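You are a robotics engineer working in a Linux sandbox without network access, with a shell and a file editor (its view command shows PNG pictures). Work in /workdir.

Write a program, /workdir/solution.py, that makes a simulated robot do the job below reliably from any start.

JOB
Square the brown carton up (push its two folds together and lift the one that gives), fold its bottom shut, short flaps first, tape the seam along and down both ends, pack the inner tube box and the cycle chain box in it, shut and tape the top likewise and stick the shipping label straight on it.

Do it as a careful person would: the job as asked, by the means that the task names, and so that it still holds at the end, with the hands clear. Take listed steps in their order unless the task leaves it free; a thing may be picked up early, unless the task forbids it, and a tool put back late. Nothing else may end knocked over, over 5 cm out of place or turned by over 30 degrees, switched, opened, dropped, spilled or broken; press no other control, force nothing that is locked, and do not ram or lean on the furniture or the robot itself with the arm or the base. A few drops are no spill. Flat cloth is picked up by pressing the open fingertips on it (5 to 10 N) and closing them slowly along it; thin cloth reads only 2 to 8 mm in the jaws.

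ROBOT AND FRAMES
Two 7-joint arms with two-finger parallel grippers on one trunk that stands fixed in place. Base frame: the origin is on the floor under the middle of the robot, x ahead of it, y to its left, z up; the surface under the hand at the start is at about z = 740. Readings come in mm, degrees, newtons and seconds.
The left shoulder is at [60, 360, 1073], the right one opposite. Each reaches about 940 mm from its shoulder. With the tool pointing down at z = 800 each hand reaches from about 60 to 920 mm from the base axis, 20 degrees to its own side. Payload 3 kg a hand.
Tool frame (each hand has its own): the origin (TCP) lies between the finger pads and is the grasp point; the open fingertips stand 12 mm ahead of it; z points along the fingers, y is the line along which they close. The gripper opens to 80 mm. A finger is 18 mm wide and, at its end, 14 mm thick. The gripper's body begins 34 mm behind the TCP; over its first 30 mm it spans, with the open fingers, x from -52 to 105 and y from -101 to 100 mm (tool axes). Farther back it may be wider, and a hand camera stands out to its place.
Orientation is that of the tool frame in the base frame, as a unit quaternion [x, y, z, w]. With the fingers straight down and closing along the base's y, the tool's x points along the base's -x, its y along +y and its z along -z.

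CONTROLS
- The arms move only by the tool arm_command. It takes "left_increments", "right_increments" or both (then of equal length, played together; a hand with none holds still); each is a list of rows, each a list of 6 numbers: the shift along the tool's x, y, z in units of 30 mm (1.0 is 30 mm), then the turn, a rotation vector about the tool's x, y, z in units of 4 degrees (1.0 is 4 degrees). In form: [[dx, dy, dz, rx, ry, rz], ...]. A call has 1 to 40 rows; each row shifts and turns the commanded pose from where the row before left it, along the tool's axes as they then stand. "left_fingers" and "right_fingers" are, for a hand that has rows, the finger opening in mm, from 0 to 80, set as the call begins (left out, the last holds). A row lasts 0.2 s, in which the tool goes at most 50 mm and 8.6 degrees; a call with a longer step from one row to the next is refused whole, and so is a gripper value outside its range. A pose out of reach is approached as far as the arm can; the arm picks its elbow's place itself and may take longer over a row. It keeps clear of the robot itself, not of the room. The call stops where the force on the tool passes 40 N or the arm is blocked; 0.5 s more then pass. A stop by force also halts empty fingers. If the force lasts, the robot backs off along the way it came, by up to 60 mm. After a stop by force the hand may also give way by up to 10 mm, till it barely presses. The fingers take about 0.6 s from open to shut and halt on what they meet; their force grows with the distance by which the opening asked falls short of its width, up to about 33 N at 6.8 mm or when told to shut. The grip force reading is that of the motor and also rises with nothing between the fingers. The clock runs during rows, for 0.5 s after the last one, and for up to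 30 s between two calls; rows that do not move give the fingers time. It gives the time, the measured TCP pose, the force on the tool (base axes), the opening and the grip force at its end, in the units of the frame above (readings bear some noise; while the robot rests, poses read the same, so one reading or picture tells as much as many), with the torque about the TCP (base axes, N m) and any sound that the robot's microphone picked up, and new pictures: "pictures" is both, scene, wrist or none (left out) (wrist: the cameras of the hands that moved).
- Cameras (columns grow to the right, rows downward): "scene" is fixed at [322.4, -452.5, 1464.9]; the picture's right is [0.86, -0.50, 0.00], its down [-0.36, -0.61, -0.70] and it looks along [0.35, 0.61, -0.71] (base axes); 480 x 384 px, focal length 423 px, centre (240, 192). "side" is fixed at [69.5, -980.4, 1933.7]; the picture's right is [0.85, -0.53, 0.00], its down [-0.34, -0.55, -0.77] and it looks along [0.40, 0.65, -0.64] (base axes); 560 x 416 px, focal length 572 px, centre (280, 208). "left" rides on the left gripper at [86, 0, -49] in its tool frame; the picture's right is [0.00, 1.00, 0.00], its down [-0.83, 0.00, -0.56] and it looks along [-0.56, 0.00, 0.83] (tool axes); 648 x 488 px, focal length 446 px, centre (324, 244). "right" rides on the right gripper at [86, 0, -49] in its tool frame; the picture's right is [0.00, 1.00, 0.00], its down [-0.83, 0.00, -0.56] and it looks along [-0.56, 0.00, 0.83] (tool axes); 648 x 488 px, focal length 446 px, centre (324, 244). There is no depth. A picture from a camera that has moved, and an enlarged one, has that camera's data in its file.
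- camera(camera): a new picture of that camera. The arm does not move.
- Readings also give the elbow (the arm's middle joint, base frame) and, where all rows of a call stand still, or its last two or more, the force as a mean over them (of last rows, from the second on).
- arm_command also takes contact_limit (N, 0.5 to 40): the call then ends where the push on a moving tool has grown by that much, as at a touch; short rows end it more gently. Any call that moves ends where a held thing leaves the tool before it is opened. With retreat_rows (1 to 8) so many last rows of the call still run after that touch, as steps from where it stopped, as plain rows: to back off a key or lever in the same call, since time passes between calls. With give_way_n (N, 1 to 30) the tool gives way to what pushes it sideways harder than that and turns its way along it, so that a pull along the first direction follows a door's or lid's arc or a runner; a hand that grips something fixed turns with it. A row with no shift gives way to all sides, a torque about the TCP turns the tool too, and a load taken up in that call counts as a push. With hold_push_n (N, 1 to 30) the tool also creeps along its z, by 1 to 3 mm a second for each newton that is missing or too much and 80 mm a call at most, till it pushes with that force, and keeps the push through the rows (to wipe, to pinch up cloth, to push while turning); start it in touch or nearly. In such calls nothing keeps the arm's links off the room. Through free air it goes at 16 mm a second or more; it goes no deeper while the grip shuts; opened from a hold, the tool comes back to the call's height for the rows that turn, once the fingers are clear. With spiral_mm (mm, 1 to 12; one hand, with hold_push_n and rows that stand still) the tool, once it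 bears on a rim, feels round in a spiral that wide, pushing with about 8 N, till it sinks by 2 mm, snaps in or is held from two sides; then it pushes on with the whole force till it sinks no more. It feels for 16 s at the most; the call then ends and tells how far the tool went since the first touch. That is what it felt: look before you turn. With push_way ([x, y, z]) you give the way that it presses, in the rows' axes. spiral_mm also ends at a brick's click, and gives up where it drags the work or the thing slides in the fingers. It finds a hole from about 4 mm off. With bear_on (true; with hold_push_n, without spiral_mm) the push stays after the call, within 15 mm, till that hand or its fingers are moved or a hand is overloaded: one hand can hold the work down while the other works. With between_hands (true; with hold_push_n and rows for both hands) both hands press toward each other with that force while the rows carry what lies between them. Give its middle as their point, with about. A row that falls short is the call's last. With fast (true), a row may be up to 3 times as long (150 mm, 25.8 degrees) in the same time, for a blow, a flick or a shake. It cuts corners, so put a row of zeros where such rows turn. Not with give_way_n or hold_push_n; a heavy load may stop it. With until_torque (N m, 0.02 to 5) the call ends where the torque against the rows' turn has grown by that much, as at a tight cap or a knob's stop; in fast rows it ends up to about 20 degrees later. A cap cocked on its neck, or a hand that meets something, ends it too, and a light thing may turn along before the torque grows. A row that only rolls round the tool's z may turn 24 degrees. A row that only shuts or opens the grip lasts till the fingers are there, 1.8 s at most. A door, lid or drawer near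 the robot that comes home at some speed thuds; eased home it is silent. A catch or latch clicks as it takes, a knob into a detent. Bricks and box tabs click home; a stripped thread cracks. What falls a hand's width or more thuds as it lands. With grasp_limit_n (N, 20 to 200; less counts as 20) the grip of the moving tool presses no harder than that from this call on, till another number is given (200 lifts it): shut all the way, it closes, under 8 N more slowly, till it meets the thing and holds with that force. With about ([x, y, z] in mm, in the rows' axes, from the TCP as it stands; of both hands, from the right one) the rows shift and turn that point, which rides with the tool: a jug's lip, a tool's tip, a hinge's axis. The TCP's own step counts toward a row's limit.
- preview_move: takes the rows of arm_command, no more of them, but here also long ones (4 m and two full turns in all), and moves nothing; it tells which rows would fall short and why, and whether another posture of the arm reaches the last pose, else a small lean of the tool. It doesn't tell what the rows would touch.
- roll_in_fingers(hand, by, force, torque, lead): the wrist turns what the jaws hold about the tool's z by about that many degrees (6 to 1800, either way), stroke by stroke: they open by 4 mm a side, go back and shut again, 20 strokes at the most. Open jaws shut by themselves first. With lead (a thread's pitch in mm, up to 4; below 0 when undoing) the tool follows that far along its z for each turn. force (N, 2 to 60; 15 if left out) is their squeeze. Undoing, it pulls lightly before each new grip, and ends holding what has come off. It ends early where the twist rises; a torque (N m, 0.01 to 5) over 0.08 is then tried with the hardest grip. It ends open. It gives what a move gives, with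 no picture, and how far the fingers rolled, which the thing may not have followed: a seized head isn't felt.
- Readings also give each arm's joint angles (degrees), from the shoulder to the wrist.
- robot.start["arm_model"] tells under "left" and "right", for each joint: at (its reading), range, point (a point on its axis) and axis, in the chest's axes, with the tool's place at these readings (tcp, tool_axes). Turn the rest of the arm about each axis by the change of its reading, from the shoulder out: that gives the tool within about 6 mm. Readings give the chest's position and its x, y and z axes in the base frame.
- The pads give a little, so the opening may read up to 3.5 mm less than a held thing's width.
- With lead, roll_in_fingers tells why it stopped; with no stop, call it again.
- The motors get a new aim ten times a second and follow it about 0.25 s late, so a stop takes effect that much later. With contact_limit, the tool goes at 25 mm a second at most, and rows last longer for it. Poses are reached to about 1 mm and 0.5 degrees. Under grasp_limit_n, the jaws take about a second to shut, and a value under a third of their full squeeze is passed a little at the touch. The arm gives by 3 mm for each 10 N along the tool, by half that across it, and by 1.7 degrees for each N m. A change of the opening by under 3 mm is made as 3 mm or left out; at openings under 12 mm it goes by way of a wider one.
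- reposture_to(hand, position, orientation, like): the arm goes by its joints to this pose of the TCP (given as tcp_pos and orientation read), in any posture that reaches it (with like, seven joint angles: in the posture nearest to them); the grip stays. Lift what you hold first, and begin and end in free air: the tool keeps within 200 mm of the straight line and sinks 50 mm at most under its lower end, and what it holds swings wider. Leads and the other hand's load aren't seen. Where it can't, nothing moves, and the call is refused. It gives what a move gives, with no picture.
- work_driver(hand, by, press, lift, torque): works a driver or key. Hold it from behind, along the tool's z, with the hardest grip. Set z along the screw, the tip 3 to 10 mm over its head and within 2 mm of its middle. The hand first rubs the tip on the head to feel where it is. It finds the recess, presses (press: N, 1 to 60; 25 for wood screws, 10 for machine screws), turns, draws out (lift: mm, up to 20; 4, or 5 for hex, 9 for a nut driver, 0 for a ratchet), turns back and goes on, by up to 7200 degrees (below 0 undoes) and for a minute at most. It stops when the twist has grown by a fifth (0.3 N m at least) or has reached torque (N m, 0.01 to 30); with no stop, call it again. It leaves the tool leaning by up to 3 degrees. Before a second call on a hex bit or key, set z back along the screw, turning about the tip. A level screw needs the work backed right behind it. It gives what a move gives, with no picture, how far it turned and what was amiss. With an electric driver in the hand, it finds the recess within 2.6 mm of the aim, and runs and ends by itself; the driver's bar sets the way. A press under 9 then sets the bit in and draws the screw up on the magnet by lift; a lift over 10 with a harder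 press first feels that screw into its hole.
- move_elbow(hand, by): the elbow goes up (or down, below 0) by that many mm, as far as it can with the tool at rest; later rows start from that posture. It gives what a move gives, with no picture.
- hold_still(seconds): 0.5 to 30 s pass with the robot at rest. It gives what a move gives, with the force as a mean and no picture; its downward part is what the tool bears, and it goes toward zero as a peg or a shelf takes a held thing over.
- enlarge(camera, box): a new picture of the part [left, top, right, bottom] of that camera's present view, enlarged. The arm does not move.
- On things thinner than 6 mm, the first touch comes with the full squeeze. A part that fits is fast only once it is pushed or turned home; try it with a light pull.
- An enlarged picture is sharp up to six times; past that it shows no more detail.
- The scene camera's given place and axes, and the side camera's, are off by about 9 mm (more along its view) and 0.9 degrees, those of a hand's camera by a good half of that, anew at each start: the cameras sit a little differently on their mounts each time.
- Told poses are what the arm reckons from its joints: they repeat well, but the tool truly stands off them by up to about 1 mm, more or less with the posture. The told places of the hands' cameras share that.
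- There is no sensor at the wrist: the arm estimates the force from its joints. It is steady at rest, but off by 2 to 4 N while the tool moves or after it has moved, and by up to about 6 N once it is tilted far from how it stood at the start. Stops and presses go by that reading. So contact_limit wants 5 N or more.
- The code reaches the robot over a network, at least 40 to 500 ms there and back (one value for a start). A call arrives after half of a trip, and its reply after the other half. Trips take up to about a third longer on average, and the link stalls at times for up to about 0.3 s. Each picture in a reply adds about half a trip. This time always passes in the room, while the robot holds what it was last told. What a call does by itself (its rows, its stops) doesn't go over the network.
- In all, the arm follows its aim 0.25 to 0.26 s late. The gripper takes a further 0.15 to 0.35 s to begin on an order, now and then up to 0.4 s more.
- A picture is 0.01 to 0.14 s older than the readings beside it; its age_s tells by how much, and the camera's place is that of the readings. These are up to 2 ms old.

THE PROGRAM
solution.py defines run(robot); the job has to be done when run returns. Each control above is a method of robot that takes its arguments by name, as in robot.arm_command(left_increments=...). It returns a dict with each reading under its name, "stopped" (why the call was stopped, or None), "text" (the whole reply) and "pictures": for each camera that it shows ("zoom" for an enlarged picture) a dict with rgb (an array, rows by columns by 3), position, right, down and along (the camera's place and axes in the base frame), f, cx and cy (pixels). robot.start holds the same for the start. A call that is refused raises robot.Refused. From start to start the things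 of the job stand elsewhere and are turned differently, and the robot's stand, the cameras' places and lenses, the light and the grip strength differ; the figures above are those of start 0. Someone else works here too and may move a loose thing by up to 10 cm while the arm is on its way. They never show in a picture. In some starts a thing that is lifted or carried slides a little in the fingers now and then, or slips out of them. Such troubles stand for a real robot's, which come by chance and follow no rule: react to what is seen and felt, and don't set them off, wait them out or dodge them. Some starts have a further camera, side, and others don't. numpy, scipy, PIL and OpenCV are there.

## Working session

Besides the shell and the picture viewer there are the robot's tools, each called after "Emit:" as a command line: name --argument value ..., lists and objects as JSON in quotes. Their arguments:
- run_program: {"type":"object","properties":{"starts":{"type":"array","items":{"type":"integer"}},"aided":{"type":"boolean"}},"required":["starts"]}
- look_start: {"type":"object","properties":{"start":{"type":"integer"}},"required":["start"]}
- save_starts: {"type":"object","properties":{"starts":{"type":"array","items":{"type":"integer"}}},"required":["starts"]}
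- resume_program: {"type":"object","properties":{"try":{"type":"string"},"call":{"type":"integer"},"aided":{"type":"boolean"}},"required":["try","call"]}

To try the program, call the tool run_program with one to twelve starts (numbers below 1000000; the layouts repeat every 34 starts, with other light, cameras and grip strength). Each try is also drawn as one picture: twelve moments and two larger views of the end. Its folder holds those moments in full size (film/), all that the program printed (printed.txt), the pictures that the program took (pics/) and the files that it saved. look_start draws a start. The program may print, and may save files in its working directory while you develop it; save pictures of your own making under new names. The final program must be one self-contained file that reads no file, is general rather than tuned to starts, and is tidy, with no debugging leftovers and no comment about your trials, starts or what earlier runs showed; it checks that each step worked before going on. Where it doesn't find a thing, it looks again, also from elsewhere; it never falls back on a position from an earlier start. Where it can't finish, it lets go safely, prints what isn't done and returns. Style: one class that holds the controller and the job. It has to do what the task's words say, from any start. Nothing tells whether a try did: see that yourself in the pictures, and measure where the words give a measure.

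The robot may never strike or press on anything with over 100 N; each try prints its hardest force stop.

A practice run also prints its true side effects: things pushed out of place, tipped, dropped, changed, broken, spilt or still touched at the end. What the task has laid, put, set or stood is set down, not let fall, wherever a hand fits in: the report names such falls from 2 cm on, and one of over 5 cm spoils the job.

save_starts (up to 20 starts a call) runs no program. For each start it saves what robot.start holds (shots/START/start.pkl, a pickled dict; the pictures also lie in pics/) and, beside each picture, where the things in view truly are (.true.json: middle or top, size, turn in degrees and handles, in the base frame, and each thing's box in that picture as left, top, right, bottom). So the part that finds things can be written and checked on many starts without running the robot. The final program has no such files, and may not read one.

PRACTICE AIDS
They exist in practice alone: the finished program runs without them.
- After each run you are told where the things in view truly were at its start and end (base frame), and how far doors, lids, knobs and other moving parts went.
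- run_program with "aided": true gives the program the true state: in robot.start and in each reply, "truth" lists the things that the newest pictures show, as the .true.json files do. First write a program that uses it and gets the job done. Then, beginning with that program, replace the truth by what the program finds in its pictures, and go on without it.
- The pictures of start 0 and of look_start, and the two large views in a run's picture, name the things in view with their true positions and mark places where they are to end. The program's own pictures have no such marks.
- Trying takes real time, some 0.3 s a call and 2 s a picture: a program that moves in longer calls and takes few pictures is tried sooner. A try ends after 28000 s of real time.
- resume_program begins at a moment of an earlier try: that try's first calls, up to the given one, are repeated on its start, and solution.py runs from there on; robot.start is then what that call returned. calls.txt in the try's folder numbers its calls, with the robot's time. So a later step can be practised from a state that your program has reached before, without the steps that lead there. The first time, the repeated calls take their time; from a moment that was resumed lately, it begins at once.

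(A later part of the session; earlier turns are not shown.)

```bash
cd /workdir && cat src/3_eyes.py
```

```text
    # ------------------------------------------------------------------ pictures

    def snap(self, hand):
        """A new picture of a hand's camera, each pixel sorted by its kind of colour."""
        self.wait(0.5)
        picture = self.robot.camera(camera=hand)["pictures"][hand]
        rgb = cv2.GaussianBlur(picture["rgb"].astype(np.float32), (0, 0), 0.8) + 4
        tint = np.log(rgb[..., ::2] / rgb[..., 1:2])
        green = (tint < -0.09).all(-1) & (rgb[..., 1] > 40)
        if green.mean() > 0.15 or hand not in self.table_colour:
            self.table_colour[hand] = np.median(rgb[green], 0) if green.any() else vec(100, 122, 100)
        table = self.table_colour[hand].astype(np.float32)
        kinds = norm(tint[..., None, :] - np.log(table[::2] / table[1]) - TINTS).argmin(-1).astype(np.uint8)
        by_orange = cv2.dilate(np.uint8(kinds == KINDS.index("orange")), np.ones((7, 7))) > 0
        kinds[by_orange & (kinds == KINDS.index("card"))] = KINDS.index("orange")
        light = rgb[..., 1] / table[1]
        kinds[(light < 0.15) | ((kinds == KINDS.index("white")) & (light < 0.9))] = KINDS.index("dark")
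        view = dict(hand=hand, kinds=kinds, light=light, redness=tint[..., 0] - tint[..., 1], f=picture["f"],
                    centre=vec(picture["cx"], picture["cy"]) - 0.5,
                    camera=frame(picture["position"], picture["along"], picture["right"]))
        in_the_way = [self.standing(OTHER[hand])]
        for side in HANDS:
            fingers = finger_balls(self.opening(side) - 5)
            in_the_way.append((carried(self.tool(side), fingers[:, :3]), fingers[:, 3] + 5))
        centres, radii = map(np.concatenate, zip(*in_the_way))
        depths = carried(inverse(view["camera"]), centres)[:, 2]
        for at, depth, radius in zip(self.project(view, centres), depths, radii):
            if depth > radius and norm(at) < 3000:
                cv2.circle(kinds, tuple(map(int, at)), int(1.2 * view["f"] * radius / depth), HIDDEN, -1)
        kinds[:3] = kinds[-3:] = kinds[:, :3] = kinds[:, -3:] = HIDDEN
        return view

    def look(self, target, reach, count=2, slants=(0, -15), headings=range(0, 360, 30)):
        """Pictures of a point from well apart, taken about `reach` away and if possible past the carton."""
        views, used, waiting, busy = [], [], [], self.busy
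        carton = self.things.get("carton", ())
        outside = self.gap(target[None], 0, carton) > 20
        for hand in [hand for hand in HANDS if hand not in busy] * 3:
            if len(used) == count:
                break
            if hand in waiting:
                views += [self.snap(one) for one in waiting]
                waiting, self.busy = [], busy
            options = [(a, slant) for a in headings for slant in slants
                       if all(abs(wrap(a - b)) > 65 - 10 * len(used) for b in used)]
            eyes = np.array([place(*target[:2], a, target[2]) @ spin(Y, slant) @ lean(
                reach * vec(-sind(31), 0, cosd(31)), -X, 0) for a, slant in options])
            rated = self.rate([[{hand: [eye @ shift(-CAMERA)]}] for eye in eyes])
            sight = self.gap(np.linspace(target, eyes[:, :3, 3], 20, axis=1), 0, carton)
            scores = np.minimum([score for score, _ in rated], np.where(outside & (sight < 10), 1.5, np.inf))
            for i in np.argsort(self.random.rand(len(scores)) - scores)[:3]:
                if scores[i] > 1 and self.bring(rated[i][1]):
                    used.append(options[i][0])
                    waiting.append(hand)
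                    self.busy = busy | set(waiting)
                    break
        self.busy = busy
        if not used and not busy:
            raise RuntimeError("the arms find no way to look there")
        return views + [self.snap(hand) for hand in waiting + [*busy]]

    def project(self, view, points, mount=None):
        local = carried(inverse(view["camera"] @ (self.mounts[view["hand"]] if mount is None else mount)), points)
        return view["f"] * local[..., :2] / np.maximum(local[..., 2:], 1) + view["centre"]

    @staticmethod
    def pixels(image, at):
        at = np.clip(at + 0.5, 0, vec(*image.shape[1::-1]) - 1).astype(np.int32)
        return image[at[..., 1], at[..., 0]]

    def silhouette(self, view, parts):
        shape = np.zeros_like(view["kinds"])
        for part in np.clip(self.project(view, parts), -3000, 3000):
            cv2.fillConvexPoly(shape, cv2.convexHull(np.round(16 * part).astype(np.int32)), 1, shift=4)
        return shape > 0

    def match(self, views, marks, poses):
        """How well the pictures show the marks' colours (1 at best) for a thing at each pose."""
        total = np.zeros(len(poses))
        for points, colours in marks:
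            cloud = carried(poses, points)
            kinds = np.array([self.pixels(view["kinds"], self.project(view, cloud)) for view in views])
            seen = (kinds != HIDDEN).sum((0, 2))
            total += worth(colours, -0.4)[kinds].sum((0, 2)) / np.maximum(seen + 0.1 * len(points), 0.7 * len(points))
        return total / len(marks)

    def search(self, views, marks, near, radius, turn):
        """The pose on the table, within so far of `near`, at which the marks match best, and how well."""
        def grid(poses, radius, step, turn, angle):
            moves = patch((-radius, -radius, 0), (radius, radius, 0), step)
            poses = np.array([pose @ spin(Z, a) for pose in poses for a in np.arange(-turn, turn + 1, angle)])
            poses = np.repeat(poses[None], len(moves), 0)
            poses[..., :3, 3] += moves[:, None]
            return poses.reshape(-1, 4, 4)

        def best(poses, marks, count):
            scores = np.concatenate([self.match(views, marks, poses[i:i + 2000]) for i in range(0, len(poses), 2000)])
            scores -= (norm((poses - near)[:, :3, 3]) + 60 * norm((poses - near)[:, :3, 0])) / 20000
            order = np.argsort(-scores)[:count]
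            return poses[order], scores[order]

        poses, points = grid([near], radius, 14, turn, 12), np.vstack([points for points, _ in marks])
        poses = poses[(poses[:, :3, 3] @ self.edge[:3] > self.edge[3]) & (self.gap(carried(
            poses, corners(points.min(0), points.max(0))[::2]), 0, (self.room["left"], self.room["back"])) > -60)]
        if not len(poses):
            return near, -1.0
        few = [(points[::len(points) // 12 + 1], colours) for points, colours in marks]
        poses, scores = best(grid(best(best(poses, few, 1500)[0], marks, 20)[0], 8, 4, 6, 3), marks, 1)
        return poses[0], scores[0]

    def edges(self, view, parts, colours, reach):
        """Points on the outline of parts (each between two corners) for which the picture has an edge
        within `reach` pixels, where it has it, and how many points of the outline are in sight."""
        flat, pairs = np.clip(self.project(view, parts), -3000, 3000), []
        for i, part in enumerate(flat.astype(np.float32)):
            hull = cv2.convexHull(part, returnPoints=False)[:, 0]
            for a, b in zip(hull, np.roll(hull, -1)):
                count = min(int(norm(part[a] - part[b]) / 7), 60)
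                pairs += [(i * len(part) + a, i * len(part) + b, (k + 0.5) / count) for k in range(count)]
        shape = self.silhouette(view, parts)
        one, two, share = np.reshape(pairs, (-1, 3)).T
        one, two, flat, parts = one.astype(int), two.astype(int), flat.reshape(-1, 2), parts.reshape(-1, 3)
        at = self.project(view, parts[one] + share[:, None] * (parts[two] - parts[one]))
        outward = unit(flat[two] - flat[one]) @ np.array([[0, -1], [1, 0]])
        kinds = self.pixels(view["kinds"], at[:, None] + np.arange(-reach - 3.5, reach + 4)[:, None] * outward[:, None])
        in_sight = (~self.pixels(shape, at + 2 * outward) & ~self.pixels(shape, at + 5 * outward)
                    & (kinds[:, reach:reach + 8] != HIDDEN).all(1))
        drop = sliding_window_view(worth(colours, -0.7)[kinds], 8, 1) @ np.repeat([1, -1], 4) / 8
        drop -= np.abs(np.arange(-reach, reach + 1)) / (12 * reach)
        found = in_sight & (drop.max(1) > 0.6)
        seen = at + (drop.argmax(1) - reach)[:, None] * outward
        return [v[found] for v in (one, two, share[:, None], outward, seen)], in_sight.sum()

    def fit(self, views, model, colours, pose, numbers=(), play=(), calibrate=False):
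        """Lay the outline that `model` gives for some numbers on the pictures' edges.

        Gives the pose, the numbers (each may stray by about its `play`) and the share of the outline
        that lies on an edge. With `calibrate` each camera is also turned about its fingertips to suit."""
        def unpack(x):
            turns = zip(HANDS, x[4 + len(play):].reshape(-1, 3))
            turned = {hand: spin(turn, norm(turn), NEAR_TIPS) @ first[hand] for hand, turn in turns}
            return pose @ place(*x[:3], 0), numbers + x[4:4 + len(play)], turned or first

        def misses(x):
            at, shape, mounts = unpack(x)
            points = carried(at, model(*shape)).reshape(-1, 3)
            return np.concatenate([
                np.sum((self.project(view, points[one] + share * (points[two] - points[one]), mounts[view["hand"]])
                        - seen) * outward, 1) + x[3]
                for view, ((one, two, share, outward, seen), _) in zip(views, found)])

        spread = np.r_[30, 30, 10, 0.3, play, [0.3] * 6 * calibrate]
        numbers, first, x = np.array(numbers, float), self.mounts, np.zeros(len(spread))
        for reach in (16, 12, 8, 5, 4, 3):
            at, shape, self.mounts = unpack(x)
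            found = [self.edges(view, carried(at, model(*shape)), colours, reach) for view in views]
            miss, step = misses(x), np.zeros(len(x))
            slopes = np.column_stack([(misses(x + d) - miss) * 100 for d in np.diag(spread) / 100])
            for scale in (reach, reach / 2, reach / 3, reach / 3):
                weighted = slopes.T / (1 + ((miss + slopes @ step) / scale) ** 2)
                step = -np.linalg.solve(weighted @ slopes + np.eye(len(x)), weighted @ miss + x / spread)
            x = x + step * spread
        at, shape, self.mounts = unpack(x)
        return at, shape, np.sum(np.abs(misses(x)) < 2.5) / max(sum(count for _, count in found), 20)

    # ------------------------------------------------------------------ finding things

    def survey(self):
        """Look all round from above, find the room and the things, and calibrate both cameras."""
        views, arm, flat = [], self.arms["right"], ("on its side", 2)
        self.bench = self.tool("right")[:3, 3] * vec(1, 1, 0) + TABLE * Z
        self.move(right=[shift(Z * (TABLE + 440 - self.tool("right")[2, 3])) @ self.aim["right"]])
        for place_to_look in (vec(-40, 120, 480), vec(-40, -160, 480), vec(0, 0, 400), None):
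            q = self.joints("right")
            recent = [self.snap("right") for q[6] in np.linspace(arm["high"][6] - 14, arm["low"][6] + 14, 6)
                      if self.travel("right", q)]
            views += recent
            self.place_cameras(views)
            if self.find_room(views):
                self.find_all(recent)
                self.at["carton"] = shift(self.bench)
                if self.find_carton(recent, [(*flat, 400, 96)]) > 0.1:
                    recent += self.look(self.at["carton"][:3, 3], 490, 4)
                    self.place_cameras(recent)
                    self.expect(self.at["carton"], shear=2.0, flaps=np.zeros(4))
                    if self.fit(recent, self.carton, CARD, self.at["carton"], calibrate=True)[2] > 0.7:
                        self.find_room(views)
                        if self.find_all(recent) and self.find_carton(recent, [(*flat, 28, 12)]) > 0.7:
                            self.bench = self.at["carton"][:3, 3]
                            return
            if place_to_look is not None:
                self.prepare("look round", [[{"right": [lean(self.bench + place_to_look, -X, 0)]}]])
        missing = [name for name in LOOKS if name not in self.at]
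        raise RuntimeError("the survey does not find the " + ", ".join(missing or ["flat carton"]))

    def place_cameras(self, views):
        """Shift each camera's place to suit its own open fingertips, which stay dark in all its pictures."""
        for hand, view in {view["hand"]: view for view in views}.items():
            band = np.max([view["light"][330:] for view in views if view["hand"] == hand], 0)
            dark = cv2.morphologyEx(np.uint8(band < np.median(band) / 2), cv2.MORPH_OPEN, np.ones((7, 7)))
            blobs = [blob for blob in cv2.connectedComponentsWithStats(dark)[2][1:].tolist() if blob[4] > 2500]
            if len(blobs) == 2 and abs(blobs[0][1] - blobs[1][1]) < 12:
                (left, top, width, *_), (right, other_top, *_) = sorted(blobs)
                x, y = (vec(left + width + right - 1, top + other_top + 659) / 2 - view["centre"]) / view["f"]
                nearer = FAR_TIPS[2] - 82 * view["f"] / (right - left - width)
                self.mounts[hand] = shift(vec(
                    x * (nearer - FAR_TIPS[2]), NEAR_TIPS[1] + y * (nearer - NEAR_TIPS[2]), nearer))

    def find_room(self, views):
        """The table's front edge, and walls along its left and far edges."""
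        ground = patch((0, -900, TABLE), (1500, 900, TABLE), 4).reshape(376, -1, 3)
        kinds = np.array([self.pixels(view["kinds"], self.project(view, ground)) for view in views])
        green = (kinds == KINDS.index("table")).any(0).astype(np.uint8)
        _, blobs, sizes, _ = cv2.connectedComponentsWithStats(cv2.morphologyEx(green, cv2.MORPH_OPEN, np.ones((7, 7))))
        top = ground[np.isin(blobs, 1 + np.flatnonzero(sizes[1:, cv2.CC_STAT_AREA] > 1000))]
        if len(top) < 5000:
            return False
        yaws = np.arange(-70, 70, 0.25)
        depths = np.sort([top @ vec(cosd(a), sind(a), 0) for a in yaws])
        ahead, left = spin(Z, yaws[np.argmin(depths[:, 1200] - depths[:, 40])])[:3, :2].T
        self.edge = np.r_[ahead, np.percentile(top @ ahead, 0.2) - 2]
        self.room["back"] = np.r_[-ahead, -np.percentile(top @ ahead, 99.8)][None]
        self.room["left"] = np.r_[-left, -np.percentile(top @ left, 99.8)][None]
        return True

    def find_all(self, views):
        near = frame(self.bench, Z, self.edge[:3])
        found = [self.find(name, views, near, 560) for name in LOOKS if name != "leaflet"]
        if self.find("leaflet", views, near @ shift(280 * X), 300, 36):
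            sheet = block(self.at["leaflet"] @ spin(Y, 35), (-3, -215, 0), (300, 215, 325))
            self.room["leaflet"] = np.vstack([sheet[[1, 3, 4]], [[0, 0, 1, TABLE + 270]]])
        return all(found)

    def past_carton(self, view):
        """The picture, with the carton counting as hiding what may lie behind it."""
        if "carton" not in self.things:
            return view
        card = np.isin(view["kinds"], [KINDS.index("card"), KINDS.index("dark")])
        card &= self.silhouette(view, carried(self.at["carton"], self.carton()))
        return dict(view, kinds=np.where(card, HIDDEN, view["kinds"]))

    def find(self, name, views, near, radius, turn=180):
        views, found = list(map(self.past_carton, views)), []
        for looks in WAYS_UP.get(name, [LOOKS[name]]):
            pose, score = self.search(views, looks["marks"], near, radius, turn)
            if score > 0.55:
                fitted, _, share = self.fit(views, lambda: looks["outline"], looks["colours"], pose)
                found.append((share + score / 2 - 0.1 * len(found), looks, fitted if share > 0.45 else pose))
        if found:
            _, self.looks[name], pose = max(found, key=lambda entry: entry[0])
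            self.mark(name, pose)
        return bool(found)

    def mark(self, name, pose):
        self.at[name] = pose
        self.things[name] = [block(pose, low, high) for low, high in self.looks[name]["boxes"]]

    def see(self, name):
        """Find a thing anew from close by, searching more and more of the table if it is gone."""
        def found(reach, radius):
            return self.find(name, self.look(carried(self.at[name], 40 * Z), reach), self.at[name], radius)

        if not found(340, 120):
            if not (found(480, 220) or found(560, 560)
                    or self.find(name, self.look(self.bench, 560, 4, (-15,)), self.at[name], 560)):
                raise RuntimeError("the %s is not found" % name)
            found(340, 42)
        return self.at[name]

    def carton(self):
        return carton_parts(self.attitude, self.under, self.shear, *self.flaps)

    def expect(self, pose, **state):
        """Take note of how the carton rests."""
        vars(self).update(state)
        self.at["carton"] = pose
        points = self.carton().reshape(-1, 3)
        self.things["carton"] = [block(pose, points.min(0), points.max(0))]

    def find_carton(self, views, guesses):
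        """Take the guess (attitude, shear, how far moved and turned at most) that explains the pictures
        best; gives how well it fits."""
        def cover(pose, numbers):
            parts = carried(pose, model(*numbers))
            return sum(worth(CARD, -1)[view["kinds"][self.silhouette(view, parts)]].sum() for view in views)

        results = []
        for attitude, shear, radius, turn in guesses:
            model = functools.partial(carton_parts, attitude, self.under)
            numbers, loose = np.r_[shear, self.flaps], attitude == "standing" and not self.taped
            play = np.r_[np.clip(shear / 15, 0.5, 5), np.full(4, 3.0 if loose else 0.5)]
            pose = self.search(views, [(scatter(model(*numbers), 30), CARD)], self.at["carton"], radius, turn)[0]
            pose, numbers, share = self.fit(views, model, CARD, pose, numbers, play)
            if loose:
                for i in range(1, 5):
                    tries = np.tile(numbers, (9, 1))
                    tries[1:, i] = np.arange(-15, 91, 15)
                    numbers = max(tries, key=lambda t: cover(pose, t) - 12 * abs(t[i] - numbers[i]))
                pose, numbers, share = self.fit(views, model, CARD, pose, numbers, play)
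            results.append((cover(pose, numbers), share, attitude, pose, numbers))
        _, share, attitude, pose, numbers = max(results, key=lambda result: result[0])
        if attitude in ("standing", "on its head") and abs(wrap(heading(pose) - 40)) > 90:
            pose, numbers = pose @ spin(Z, 180), numbers[[0, 2, 1, 4, 3]]
        if numbers[0] < 15 and self.slot_light(views, pose @ spin(Z, 180)) < self.slot_light(views, pose):
            pose = pose @ spin(Z, 180)
        self.expect(pose, attitude=attitude, shear=numbers[0], flaps=numbers[1:])
        return share

    def slot_light(self, views, pose):
        """How bright it is where the flat carton's upper layer would have its slots."""
        along = np.r_[np.arange(-110, -50, 6), np.arange(56, 116, 6)]
        points = carried(pose, np.array([[(x, y, 11) for x in np.arange(-44, -26, 1.5)] for y in along]))
        darkest = []
        for view in views:
            at = self.project(view, points)
            seen = (self.pixels(view["kinds"], at) != HIDDEN).all(1)
            light = self.pixels(view["light"], at)[seen]
            darkest += list(light.min(1) / light.max(1))
        return np.mean(darkest or [1])

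    def see_carton(self):
        """Look at the carton, first for the way it should rest now and then for any other."""
        expected = dict(pose=self.at["carton"], attitude=self.attitude, shear=self.shear, flaps=self.flaps)
        may_be_upturned = self.under and (self.attitude != "standing" or min(self.flaps) < 45)
        others = [(attitude, 90) for attitude in ATTITUDES if may_be_upturned or attitude != "on its head"]
        if not self.under:
            others += [("on its side", shear) for shear in (2, 25, 45, 68)]
        for reach, fair in ((490, 0.62), (540, 0.55), (600, 0.5)):
            views = self.look(carried(self.at["carton"], self.carton().mean((0, 1))), reach)
            self.follow_others(views)
            likely = [(self.attitude, self.shear, 112, 36)]
            for guesses, enough in ((likely, 0.75), (likely + [(*other, reach / 2, 180) for other in others], fair)):
                if self.find_carton(views, guesses) > enough:
                    return
                self.expect(**expected)
        if not self.busy:
            raise RuntimeError("the carton is not made out")

    def follow_others(self, views):
        """Look for things that the pictures show to have left their places."""
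        for name in self.things.keys() - {"carton"}:
            if self.match(views, self.looks[name]["marks"], self.at[name][None])[0] < -0.2:
                self.find(name, views, self.at[name], 126)

    def handle_angle(self):
        """The angle of the gun's handle in the jaws: it shows the wider, the nearer it is to the camera."""
        view, rows = self.snap("right"), np.arange(180, 310, 10)
        widths = np.maximum((view["kinds"][rows] == KINDS.index("red")).sum(1), 1)
        points = 20.5 * (np.outer(rows - view["centre"][1], Y) + view["f"] * Z) / widths[:, None]
        x, _, z = carried(inverse(self.tool("right")) @ view["camera"] @ self.mounts["right"], points).T
        return np.median(np.degrees(np.arctan2(-z, x) - np.arcsin(8 / np.maximum(np.hypot(x, z), 8))))

    def in_place(self, name, hands):
        """Whether a thing is still where it was seen, judged from where the hands hover."""
        pose, looks = self.at[name], self.looks.get(name)
        parts, colours = (looks["outline"], looks["colours"]) if looks else (self.carton(), CARD)
        found = [self.edges(self.snap(hand), carried(pose, parts), colours, 10) for hand in hands]
        on_edge, in_sight = np.sum([(len(points[0]), count) for points, count in found], 0)
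        if on_edge > 0.55 * (in_sight - 10) or distance(pose, self.doubted) < 8:
            return True
        self.doubted = pose
        return False
```

```bash
cd /workdir && cat src/5_job.py
```

```text
    # ------------------------------------------------------------------ choosing where to work

    def spots(self, yaws, half, support, spacing=40):
        """Poses within reach at which a rectangle is clear of other things and its support on the table."""
        poses = np.array([place(x, y, yaw) for x in np.arange(250, 800, spacing)
                          for y in np.arange(-500, 450, spacing) for yaw in yaws])
        short = 1 - self.inside_edge(poses, support)
        poses[:, :3, 3] += np.outer(np.where(short < spacing, np.maximum(short, 0), 0), self.edge[:3])
        reach = np.max([norm(poses[:, :2, 3] - arm["points"][0, :2]) for arm in self.arms.values()], 0)
        near = norm(poses[:, :3, 3] - self.bench) < 240
        poses = poses[near & (reach < 880) & (self.inside_edge(poses, support) > 0)]
        return poses[self.clearance(poses, half) > 12]

    def inside_edge(self, poses, half):
        return (carried(poses, outline_points(half)) @ self.edge[:3] - self.edge[3]).min(-1)

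    def clearance(self, poses, half):
        return self.gap(carried(poses, outline_points(half) + 20 * Z), 0, self.solids(("table", "carton")))

    def best_spots(self, spots, tests, costs=0.0, keep=(24, 10, 6)):
        """The spots at which one of each test's scripts can be played best, the best first, and their scores."""
        scores, costs = np.full(len(spots), 20.0), costs + np.zeros(len(spots))
        if not len(spots):
            raise RuntimeError("there is no room on the table")
        for test, count in zip(tests, keep):
            scripts = [test(spot) for spot in spots]
            rated = iter(self.rate([script for options in scripts for script in options], ("carton",)))
            scores = np.minimum(scores, [max((next(rated)[0] for _ in options), default=-99) for options in scripts])
            order = np.argsort(costs - scores + 100 * (scores < 0))[:count]
            spots, scores, costs = spots[order], scores[order], costs[order]
        good = scores >= min(scores[0], max(scores[0] - 6, 2))
        return spots[good], scores[good]

    def far_left(self, spots):
        return np.maximum(0, norm(spots[:, :2, 3] - self.arms["left"]["points"][0, :2]) - 720) / 8

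    def rim(self):
        return UPRIGHT if self.under else UPTURNED

    def closing_spots(self):
        raised, later = shift(self.rim() * Z), self.taping_spots()[:3]
        return self.best_spots(self.spots((-15, 0, 15, 30), (90, 125), (85, 120)), [
            lambda spot: [placed(spot @ raised, self.short_flaps())],
            lambda spot: [placed(spot @ raised, self.long_flaps(*v)) for v in FOLDS],
            lambda spot: [script for _, script in self.turns(spot, later, self.rim())]], keep=(30, 16, 6))[0]

    def taping_spots(self):
        def script(spot, hold):
            return placed(spot @ shift((self.rim() + 6) * Z), self.taping(*hold))

        spots, self.load["right"] = np.zeros((0, 4, 4)), GUN_BALLS
        try:
            for yaws, spacing in (((55, 70, 85, 100, 115), 40), ((70, 78, 85, 92), 22)):
                spots = np.concatenate([spots, self.spots(yaws, (90, 125), (85, 120), spacing)])
                spots, scores = self.best_spots(spots, [
                    lambda spot: [[step for step in script(spot, HOLDS[0]) if "left" not in step]],
                    lambda spot: [script(spot, hold) for hold in HOLDS]], self.far_left(spots), keep=(50, 10))
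                if scores[0] > 6:
                    break
        finally:
            self.load["right"] = NO_BALLS
        return spots if self.under else self.laying_spots(spots, -scores)

    def laying_spots(self, spots, costs=0.0):
        return self.best_spots(spots, [lambda spot: [
            script for end in self.ends_near(spot)[:6] for _, script in self.lay_downs(spot, end)]], costs)[0]

    def ends_near(self, start):
        spots = self.spots((70, 90, 110), (90, 100), (85, 92), 40)
        return spots[np.argsort([distance(spot, start) for spot in spots])]

    def lay_downs(self, start, spot):
        return [self.laying_down(start, spot, roll) for roll in (-60, -45, -30)]

    def stand_ups(self, pose, shear, spots, attitude=None):
        """Ways to take the open carton by a long flap and stand it on one of the spots."""
        attitude = attitude or self.attitude
        parts, lying = carried(pose, carton_parts(attitude, self.under, shear, *self.flaps)), pose @ ATTITUDES[attitude]
        lying[:3, 3] = parts[:4].mean((0, 1)) - lying[:3, 2] * (self.rim() - 42)
        parts, options = carried(inverse(lying), parts), []
        for spot, hand, flap, way, slant, turn in itertools.product(
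                spots, HANDS, parts[4:6], (Y, -Y), (0, 22), (0, 180)):
            grasp, standing = lean(flap.mean(0) + 25 * Z, way, slant), spot @ spin(Z, turn)
            if (lying[:3, :3] @ grasp[:3, 2])[2] < 0.1 and np.trace(lying[:3, :3].T @ standing[:3, :3]) > -0.5:
                options.append((standing, self.standing_up(hand, lying, standing, grasp, parts.reshape(-1, 3))))
        return options

    def turns(self, start, spots, rim):
        return [(spot, self.turning(start, spot @ spin(Z, turn), rim, vec(side, 1, 0), slant))
                for spot in spots for turn, side, slant in ((0, 1, 0), (180, -1, 0), (0, 1, 20))]

    def playable(self, scripts, load=NO_BALLS):
        self.load["right"] = load
        rated = self.rate(scripts, ("carton",))
        self.load["right"] = NO_BALLS
        return max(score for score, _ in rated) > min(0, 3 - self.tries)

    # ------------------------------------------------------------------ the job

    def slide_flat(self, start, goals):
        """One stroke that slides the flat carton toward one of the goals, around other things."""
        to_middle, half, inward, strokes = shift(FLAT / 2 * X), (FLAT / 2, 121), self.edge[:3], {}
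        for goal, share, back, aside in itertools.product(goals, (1, 0.6, 0.3), (0, 50, 100), (0, -40, 40)):
            bulge = aside * np.cross(Z, inward) - back * inward
            way = np.array([shift(bulge * sind(180 * t)) @ between(start, goal, t)
                            for t in np.linspace(0, share, 9)])
            clear = self.clearance(way, half)
            cost = (20 * (1 - share) + distance(start, goal) / 60 + norm(bulge) / 40
                    + max(0, min(clear[0], 8) - clear.min()))
            if self.inside_edge(way, (0, 0)).min() > 45:
                strokes.setdefault(share, []).append((cost, way @ inverse(to_middle)))
        options = []
        for cost, way in (s for group in strokes.values() for s in sorted(group, key=lambda s: s[0])[:8]):
            for near, far in ((35, 335), (35, 250), (120, 335)) if self.shear < 15 else ((160, 345),):
                if min(self.inside_edge(way @ shift(x * X), (0, 0)).min() for x in (near, far)) > 20:
                    options += [(cost - (far - near) / 40, list(way), dict(zip(hands, (near, far))), slant)
                                for hands in (HANDS, HANDS[::-1]) for slant in (0, 30)]
        for goal, hand in itertools.product(goals, HANDS):
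            way = np.array([shift(t * (goal - start)[:3, 3]) @ start for t in (0, 0.5, 1)])
            clear = self.clearance(way, half)
            options.append((max(0, min(clear[0], 8) - clear.min()) + distance(start, goal) / 60
                            + 30 * abs(wrap(heading(goal) - heading(start))) * 3 / distance(start, goal),
                            list(way @ inverse(to_middle)), {hand: 220}, 0))
        costs, ways, spots, slants = zip(*options)
        chosen = self.work("slide the carton", "carton", list(map(self.sliding, ways, spots, slants)), np.array(costs))
        self.expect(ways[chosen][-1] @ to_middle)

    def square_up(self):
        """Square the carton where it lies, or else slide it toward a place with room for that."""
        def script(spot, share):
            return placed(spot @ shift(-FLAT / 2 * X), self.squaring(self.shear, share))

        def squared(spot, share):
            return spot @ shift((115 - 137 * share) * X)

        def best(spots):
            found = []
            for share in (0, 0.4, 0.8):
                good, scores = self.best_spots(spots, [
                    lambda spot: [script(spot, share)],
                    lambda spot: [way_up for _, way_up in self.stand_ups(squared(spot, share), 80, later)]
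                ], [distance(spot, middle) / 60 for spot in spots], (30, 4))
                found.append((scores[0] - share, share, good))
                if scores[0] > 7:
                    break
            return max(found, key=lambda entry: entry[0])

        middle = self.at["carton"] @ shift((110 + 75 * cosd(self.shear) - FLAT / 2) * X)
        later = self.closing_spots()[:2]
        score, share, _ = best(middle[None]) if self.inside_edge(middle, (FLAT / 2 + 10, 52)) > 0 else (-99, 0, ())
        if score < 9 - self.tries:
            spots = self.spots(np.arange(-160, -55, 12), (FLAT / 2 + 15, 121), (FLAT / 2 + 15, 58), 24)
            elsewhere, _, goals = best(spots)
            if score < max(elsewhere - 3, min(elsewhere, -1)):
                return self.slide_flat(middle, goals)
        self.work("square the carton", "carton", [script(middle, share)])
        self.expect(squared(middle, share), shear=80)

    def stand_up(self):
        options = self.stand_ups(self.at["carton"], self.shear, self.closing_spots()[:5])
        self.carry("stand the carton up", options, "standing")

    def carry(self, what, options, attitude):
        chosen = self.work(what, "carton", [script for _, script in options])
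        self.expect(options[chosen][0], attitude=attitude)

    def fold_short_flaps(self):
        script = placed(self.at["carton"] @ shift(self.rim() * Z), self.short_flaps())
        if not self.playable([script]):
            return self.stand_up()
        self.work("fold the short flaps", "carton", [script])
        self.shear, self.flaps = 90, np.r_[self.flaps[:2], 69, 69]

    def fold_long_flaps(self):
        scripts = [placed(self.at["carton"] @ shift(self.rim() * Z), self.long_flaps(hand, first, self.flaps[:2]))
                   for hand, first in FOLDS if first[0] * (self.flaps[0] - self.flaps[1]) > -15]
        if not self.playable(scripts):
            return self.stand_up()
        self.work("fold the long flaps", "carton", scripts)
        self.shear, self.flaps = 90, vec(53, 53, 80, 80)

    def tape(self):
        """Tape the seam, or else first turn the carton so that the gun can run along it."""
        top = self.at["carton"] @ shift((self.rim() + 6) * Z)
        scripts = [placed(top, self.taping(*hold, tilt)) for tilt in (22, 30, 14) for hold in HOLDS]
        if not self.playable(scripts, GUN_BALLS):
            turns = self.turns(self.at["carton"], self.taping_spots(), self.rim())
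            return self.carry("turn the carton", turns, "standing")
        level = self.take_gun()
        try:
            self.play(self.aim_gun(top, scripts, level))
            self.flaps, self.tape_laid = np.full(4, 90.0), True
        finally:
            if self.holds("right"):
                self.put_gun_down()

    def aim_gun(self, top, scripts, level):
        """Bring the gun to the start of one of the scripts, sitting square in the jaws; gives that script."""
        for _ in range(4):
            chosen = self.prepare("tape the seam", scripts, np.add.outer([0, 1, 6], [0, 0.5, 1]).ravel(), ("carton",))
            turned = self.handle_angle() - level
            if turned < -3:
                break
            if turned < 2:
                if not self.in_place("carton", ["left"]):
                    raise RuntimeError("the carton is not where it was")
                return scripts[chosen]
            cures = [placed(top, self.straightening(*way)) for way in itertools.product((-40, 30), (0, -20), (45, 70))]
            self.play(cures[self.prepare("straighten the gun", cures)])
        raise RuntimeError("the gun does not sit square in the hand")

    def inspect_tape(self):
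        """See from either end that tape runs along the seam and down: it is redder than card, or glares."""
        top, self.tape_laid = self.at["carton"] @ shift((self.rim() + 6) * Z), False
        if np.mean(self.flaps[:2]) < 66:
            raise RuntimeError("the flaps stand open")
        for end in (top, top @ spin(Z, 180)):
            view = self.look_at_end(end)
            wall_in_sight = carried(inverse(end), view["camera"][:3, 3])[1] < -160
            for y, z in [(0, 0), (-35, 0), (-70, 0), (-98, 0)] + [(-112, -14), (-112, -28)] * int(wall_in_sight):
                at = self.project(view, carried(end, patch((-56, y, z), (56, y, z), 4)))
                redder, glare = (np.median(across[11:18]) - np.median(np.r_[across[:4], across[-4:]]) for across in (
                    self.pixels(view["redness"], at), np.log(self.pixels(view["light"], at))))
                in_sight = (self.pixels(view["kinds"], at) != HIDDEN).all()
                if in_sight and redder + 2 * max(0, glare) < (0.22 if z else 0.1):
                    raise RuntimeError("a stretch of the seam or of an end is bare")
        self.flaps, self.taped = np.full(4, 90.0), True

    def look_at_end(self, end):
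        """A picture of the top's end at -y: from in front of it, or else from wherever a hand gets."""
        target = carried(end, -90 * Y)
        for reach, slants, aside in ((340, (-5, -18), 35), (260, (5, -10, -25), 49)):
            with contextlib.suppress(RuntimeError):
                return self.look(target, reach, 1, slants, heading(end) + 90 + np.arange(-aside, aside + 1, 14))[0]
        return self.look(target, 380, 1)[0]

    def see_gun(self):
        """Find the gun, and turn it over if it lies with its side plate up."""
        for _ in range(3):
            pose = self.see("tape gun")
            if self.looks["tape gun"] is not FLIPPED_GUN:
                return pose
            scripts = [placed(pose, self.righting(hand, turn)) for hand in HANDS for turn in (90, -90)]
            self.play(scripts[self.prepare("turn the tape gun over", scripts, ignore=("tape gun",))])
        raise RuntimeError("the tape gun does not stay the right way up")

    def take_gun(self):
        """Lift the gun; gives its handle's angle in the jaws while it still lay on the table."""
        grasp = self.see_gun() @ GUN_GRASP
        self.work("take the tape gun", "tape gun", [[
            dict(right=[shift(110 * Z) @ grasp], fingers=dict(right=60)), dict(right=[grasp], step=5, wary=True),
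            dict(fingers=dict(right=0), rest=5, holds="right")]])
        if self.gun_place is None:
            self.gun_place = self.at["tape gun"]
        self.load["right"], level = GUN_BALLS, self.handle_angle()
        del self.things["tape gun"]
        self.play([dict(right=[shift(200 * Z) @ grasp], step=15, holds="right")])
        return level

    def put_gun_down(self):
        grasp = self.gun_place @ GUN_GRASP
        self.at["tape gun"] = self.gun_place
        script = [dict(right=[shift(h * Z) @ grasp for h in (200, 20)], step=15, holds="right"),
                  dict(right=[grasp], step=4), dict(fingers=dict(right=50), rest=4),
                  dict(right=[shift(120 * Z) @ grasp], step=20)]
        self.prepare("put the tape gun back", [script], ignore=("table",))
        self.play(script)
        self.load["right"] = NO_BALLS
        self.mark("tape gun", self.gun_place)
        if self.in_place("tape gun", ["right"]):
            self.gun_place = None

    def return_gun(self):
        """Bring a gun that got out of the hand back to its place."""
        if not self.holds("right"):
            if distance(self.see_gun(), self.gun_place) < 30:
                self.gun_place = None
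                return
            self.take_gun()
        self.put_gun_down()

    def turn_over(self):
        """Lay the carton, its bottom taped, on an end wall, from where it can be stood upright."""
        if not self.under:
            self.attitude, self.under, self.flaps, self.taped = "on its head", 90, np.zeros(4), False
        start, later = self.at["carton"], self.closing_spots()[:3]
        ends, scores = self.best_spots(self.ends_near(start)[:70], [
            lambda end: [script for _, script in self.lay_downs(start, end)],
            lambda end: [script for _, script in self.stand_ups(
                self.lay_downs(start, end)[0][0], 90, later, "on its end")]], keep=(30, 4))
        if scores[0] > -1:
            options = [option for end in ends for option in self.lay_downs(start, end)]
            return self.carry("lay the carton down", options, "on its end")
        spots = self.laying_spots(self.spots((75, 100), (90, 125), (85, 120), 50))
        self.carry("shift the carton", self.turns(start, spots[:8], UPTURNED), "on its head")

    def packings(self, name, box):
        """Ways to take a box from the pose `box` into the carton's free half, each with its cost."""
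        _, width, height = self.looks[name]["size"]
        carton, options = self.at["carton"], []
        taken = [carried(inverse(carton), self.at[other][:3, 3])[1] for other in GOODS if other not in self.to_pack]
        grasps = [(0, 4, 0), (0, 0, 0), (-22, 4, 0), (22, 4, 0), (0, 4, -20), (-22, 4, -20), (22, 4, -20)]
        for hand, turn, (along, depth, slant), half, side in itertools.product(
                HANDS, (0, 180), grasps, (0, 180), [-np.copysign(1, taken[0])] if taken else (1, -1)):
            grasp = spin(Z, turn) @ lean(vec(along, 0, height - depth), X, slant)
            release = carton @ shift(vec(0, 37 * side, 134 + depth - height)) @ spin(Z, half) @ grasp
            if self.clear_of_carton(box @ grasp):
                cost = abs(along) / 8 - slant / 4 - depth / 2
                options.append((cost, self.packing(hand, box @ grasp, release, width)))
        return options

    def clear_of_carton(self, tool):
        return self.gap(carried(tool, HAND_BALLS[:, :3]), HAND_BALLS[:, 3], self.things["carton"]) > 5

    def pack(self):
        """Put the next box into the carton, or else first drag it to where a hand can take it."""
        name = self.to_pack[0]
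        if self.tries > 1 and self.seen_inside(name):
            return
        options = self.packings(name, self.see(name))
        rated = self.rate([script for _, script in options], (name, "carton"))
        options = [option for option, (score, _) in zip(options, rated) if score > 4 * (1 < self.tries < 7)]
        if not options:
            return self.to_pack.reverse() if len(self.to_pack) > 1 and self.tries % 2 else self.drag(name)
        costs, scripts = zip(*options)
        self.work("pack the " + name, name, scripts, np.array(costs))
        if not self.seen_inside(name):
            raise RuntimeError("the %s is not seen in the carton" % name)

    def seen_inside(self, name):
        """Look into the carton, and tick the box off if it is there."""
        carton, marks = self.at["carton"] @ shift(7 * Z), self.looks[name]["marks"][:1]
        pose, score = self.search(self.look(carried(carton, 60 * Z), 420, 1, (30, 24)), marks, carton, 70, 96)
        if score > 0 and (np.abs(carried(inverse(carton), pose[:3, 3])) < (60, 95, 1)).all():
            self.at[name] = pose
            del self.things[name]
            self.to_pack.remove(name)
        return name not in self.to_pack

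    def drag(self, name):
        box, (length, width, height) = self.at[name], self.looks[name]["size"]
        half, others = (length / 2, width / 2), self.solids(("table", name))
        ways = np.array([[shift(part * reach * vec(cosd(a), sind(a), 0)) @ box for part in (0, 0.3, 0.6, 1)]
                         for a in range(0, 360, 30) for reach in (50, 90, 130)])
        gaps = self.gap(carried(ways, outline_points(half) + 20 * Z), 0, others)
        goals = ways[(gaps.min(1) > np.minimum(gaps[:, 0], 6) - 3) & (self.inside_edge(ways[:, -1], half) > 0), -1]
        del self.things[name]
        try:
            goals = self.best_spots(goals, [lambda goal: [script for _, script in self.packings(name, goal)]],
                                    [distance(goal, box) / 20 for goal in goals], (4,))[0]
        finally:
            self.mark(name, box)
        tops = [shift(height * Z) @ spin(Z, a) for a in range(0, 360, 30)]
        options = [(goal, self.dragging(hand, box @ top, goal @ top, slant, side), abs(slant) / 2)
                   for goal, hand, top, slant, side in itertools.product(goals, HANDS, tops, (0, -25, 25), (1, -1))
                   if self.clear_of_carton(box @ top @ lean(0 * Z, X, slant))]
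        if not options:
            raise RuntimeError("no hand gets at the " + name)
        goals, scripts, costs = zip(*options)
        self.mark(name, goals[self.work("drag the " + name, name, scripts, np.array(costs))])

    @staticmethod
    def label_spots(carton):
        """Where the label's frame may come to lie: along either half of the top, either way round."""
        return [carton @ spin(Z, turn) @ shift(vec(side, -20, UPRIGHT + 6 - 75))
                for turn in (0, 180) for side in (-33, 33)]

    def label_options(self, label, grips, carton):
        return [(hand, grip, placed(label, self.peeling(hand, grip)) + placed(spot, self.labelling(hand, grip)))
                for hand, grip in grips for spot in self.label_spots(carton)]

    def take_label(self):
        """Pinch the label off its feeder, or else first move the carton to where it can be laid on."""
        label, carton = self.see("label"), self.at["carton"]
        del self.things["label"][1:]                     # only the feeder itself is now to be kept clear of
        grips = [(hand, shift((12.6 * (1 - cosd(aside)) - 9.5 * sind(abs(aside))) * Z) @ spin(Z, roll) @ spin(Y, aside))
                 for aside in range(-60, 61, 15) for hand in HANDS for roll in (90, -90)]
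        rated = self.rate([placed(label, self.peeling(*grip)) for grip in grips])
        grips = [grips[i] for i in np.argsort([-score for score, _ in rated])[:14]]
        hands, grasps, scripts = zip(*self.label_options(label, grips, carton))
        if max(score for score, _ in self.rate(scripts)) < 4 - 2 * self.tries:
            spots = self.best_spots(self.spots(range(30, 151, 20), (90, 125), (85, 120), 70), [
                lambda spot: [script for _, script in self.turns(carton, [spot], UPRIGHT)],
                lambda spot: [script for *_, script in self.label_options(label, grips[:6], spot)]], keep=(70, 4))[0]
            return self.carry("turn the carton", self.turns(carton, spots, UPRIGHT), "standing")
        chosen = self.prepare("take the label", scripts, np.array([6 * (1 - grasp[2, 2]) for grasp in grasps]))
        if not self.in_place("label", [hands[chosen]]):
            raise RuntimeError("the label is not where it was")
        self.play(scripts[chosen][:4])
        self.busy, self.label_grip = {hands[chosen]}, grasps[chosen]
        self.play(scripts[chosen][4:6])
        self.hover_label(hands[chosen])

    def hover_label(self, hand):
        """Bring the label over the carton; gives its spot there and the rest of the script."""
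        spots = self.label_spots(self.at["carton"])
        scripts = [placed(spot, self.labelling(hand, self.label_grip)) for spot in spots]
        direct = [[{hand: [self.aim[hand]]}] + script for script in scripts]
        try:
            chosen = self.prepare("carry the label over", direct, np.array([
                distance(self.aim[hand], script[0][hand][0]) / 40 for script in scripts]))
        except RuntimeError:
            self.busy = set()
            chosen = self.prepare("bring the label over", scripts)
        finally:
            self.busy = {hand}
        self.play(scripts[chosen][:1])
        return spots[chosen], scripts[chosen][1:]

    def see_twist(self, hand):
        """Take note, by the other hand's camera, of whether the label has turned in the fingers."""
        pinch = self.tool(hand) @ inverse(self.label_grip) @ frame(np.zeros(3), X, Y)
        for view in self.look(carried(pinch, 60 * Y), 380, 1)[:-1]:
            pose = self.search([view], [(scatter(hanging_label(18), 12), ("white",))], pinch, 0, 36)[0]
            pose, _, share = self.fit([view], hanging_label, ("white",), pose, [18], [2])
            twist = heading(inverse(pinch) @ pose)
            if share > 0.65 and abs(twist) > 6:
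                self.label_grip = spin(X, -twist) @ self.label_grip

    def stick_label(self):
        """Lay the label on the carton and let go of it, the other hand keeping it down if it gets there."""
        hand, = self.busy
        self.hover_label(hand)
        self.see_twist(hand)
        spot, script = self.hover_label(hand)
        if not self.in_place("carton", [hand]):
            raise RuntimeError("the carton is not where it was")
        self.play(script[:2])
        self.label_spot = spot
        try:
            holding = [pressing[:3] for pressing in self.pressings([OTHER[hand]])]
            holding = holding[self.prepare("hold the label down", holding)]
            self.play(holding)
        except RuntimeError:
            holding = []
        self.busy = set()
        self.play(script[2:] + [dict(step, step=20) for step in holding[:1]])

    def pressings(self, hands):
        return [placed(self.label_spot, self.pressing_label(hand, way, slant)) for hand in hands
                for way, slant in ((Y, 0), (-Y, 0), (Y, -25), (-Y, 25))]

    def press_label(self):
        """Find the label on the carton, press it down all along and see that it lies straight."""
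        self.find_label()
        scripts = self.pressings(HANDS)
        self.play(scripts[self.prepare("press the label down", scripts)])
        self.find_label()
        self.labelled = True
        if abs(wrap(heading(self.label_spot) - heading(self.at["carton"]), 180)) > 8:
            raise RuntimeError("the label is not straight")

    def find_label(self):
        looks, near, self.label_spot = LOOKS["label"], self.label_spot, None
        views = self.look(carried(near, 75 * Z), 400)
        pose, score = self.search(views, looks["marks"][:1], near, 112, 36)
        if score < 0.6:
            raise RuntimeError("the label is not seen on the carton")
        self.label_spot = self.fit(views, lambda: looks["outline"], looks["colours"], pose)[0]

    def work(self, what, thing, scripts, costs=0.0):
        """Play the best of some scripts on a thing, if that is still in its place; gives its number."""
        chosen = self.prepare(what, scripts, costs, (thing, "carton"))
        if not self.in_place(thing, [hand for hand in HANDS if hand in scripts[chosen][0]]):
            raise RuntimeError("the %s is not where it was" % thing)
        self.play(scripts[chosen])
        return chosen

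    def next_step(self):
        """What the job needs next, by how the carton was last seen."""
        side = "top" if self.under else "bottom"
        if self.gun_place is not None:
            return "putting the tape gun back", self.return_gun
        if self.attitude == "on its head" or (self.taped and not self.under):
            return "turning the carton over", self.turn_over
        if self.attitude != "standing":
            if abs(self.shear - 90) > 40:
                return "squaring the carton", self.square_up
            return "standing the carton up, %s uppermost" % side, self.stand_up
        if self.tape_laid:
            return "inspecting the %s's tape" % side, self.inspect_tape
        if self.under and self.to_pack:
            return "packing the " + self.to_pack[0], self.pack
        if min(self.flaps[2:]) < 40 and max(self.flaps[:2]) < 30:
            return "folding the %s's short flaps" % side, self.fold_short_flaps
        if min(self.flaps[:2]) < 30:
            return "folding the %s's long flaps" % side, self.fold_long_flaps
        if not self.taped:
            return "taping the " + side, self.tape
        if self.label_spot is None:
            return ("sticking the label on", self.stick_label) if self.busy else ("taking the label", self.take_label)
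        return None if self.labelled else ("pressing the label down", self.press_label)

    def run(self):
        tried, what = collections.Counter(), "finding the things"
        troubles = RuntimeError, np.linalg.LinAlgError, self.robot.Refused
        try:
            self.survey()
            while self.next_step():
                what, step = self.next_step()
                self.tries = tried[what] = tried[what] + 1
                if self.tries > 8:
                    raise RuntimeError("it failed again and again")
                try:
                    step()
                except troubles as trouble:
                    print("While %s, %s; looking again." % (what, trouble))
                if self.label_spot is None and self.load["right"] is NO_BALLS:
                    self.see_carton()
            print("The job is done.")
        except troubles as trouble:
            self.busy, self.load = set(), dict.fromkeys(HANDS, NO_BALLS)
            self.back_off([hand for hand in HANDS if self.asked[hand] == 0])
            print("Not done: %s and what follows it (%s)." % (what, trouble))
```

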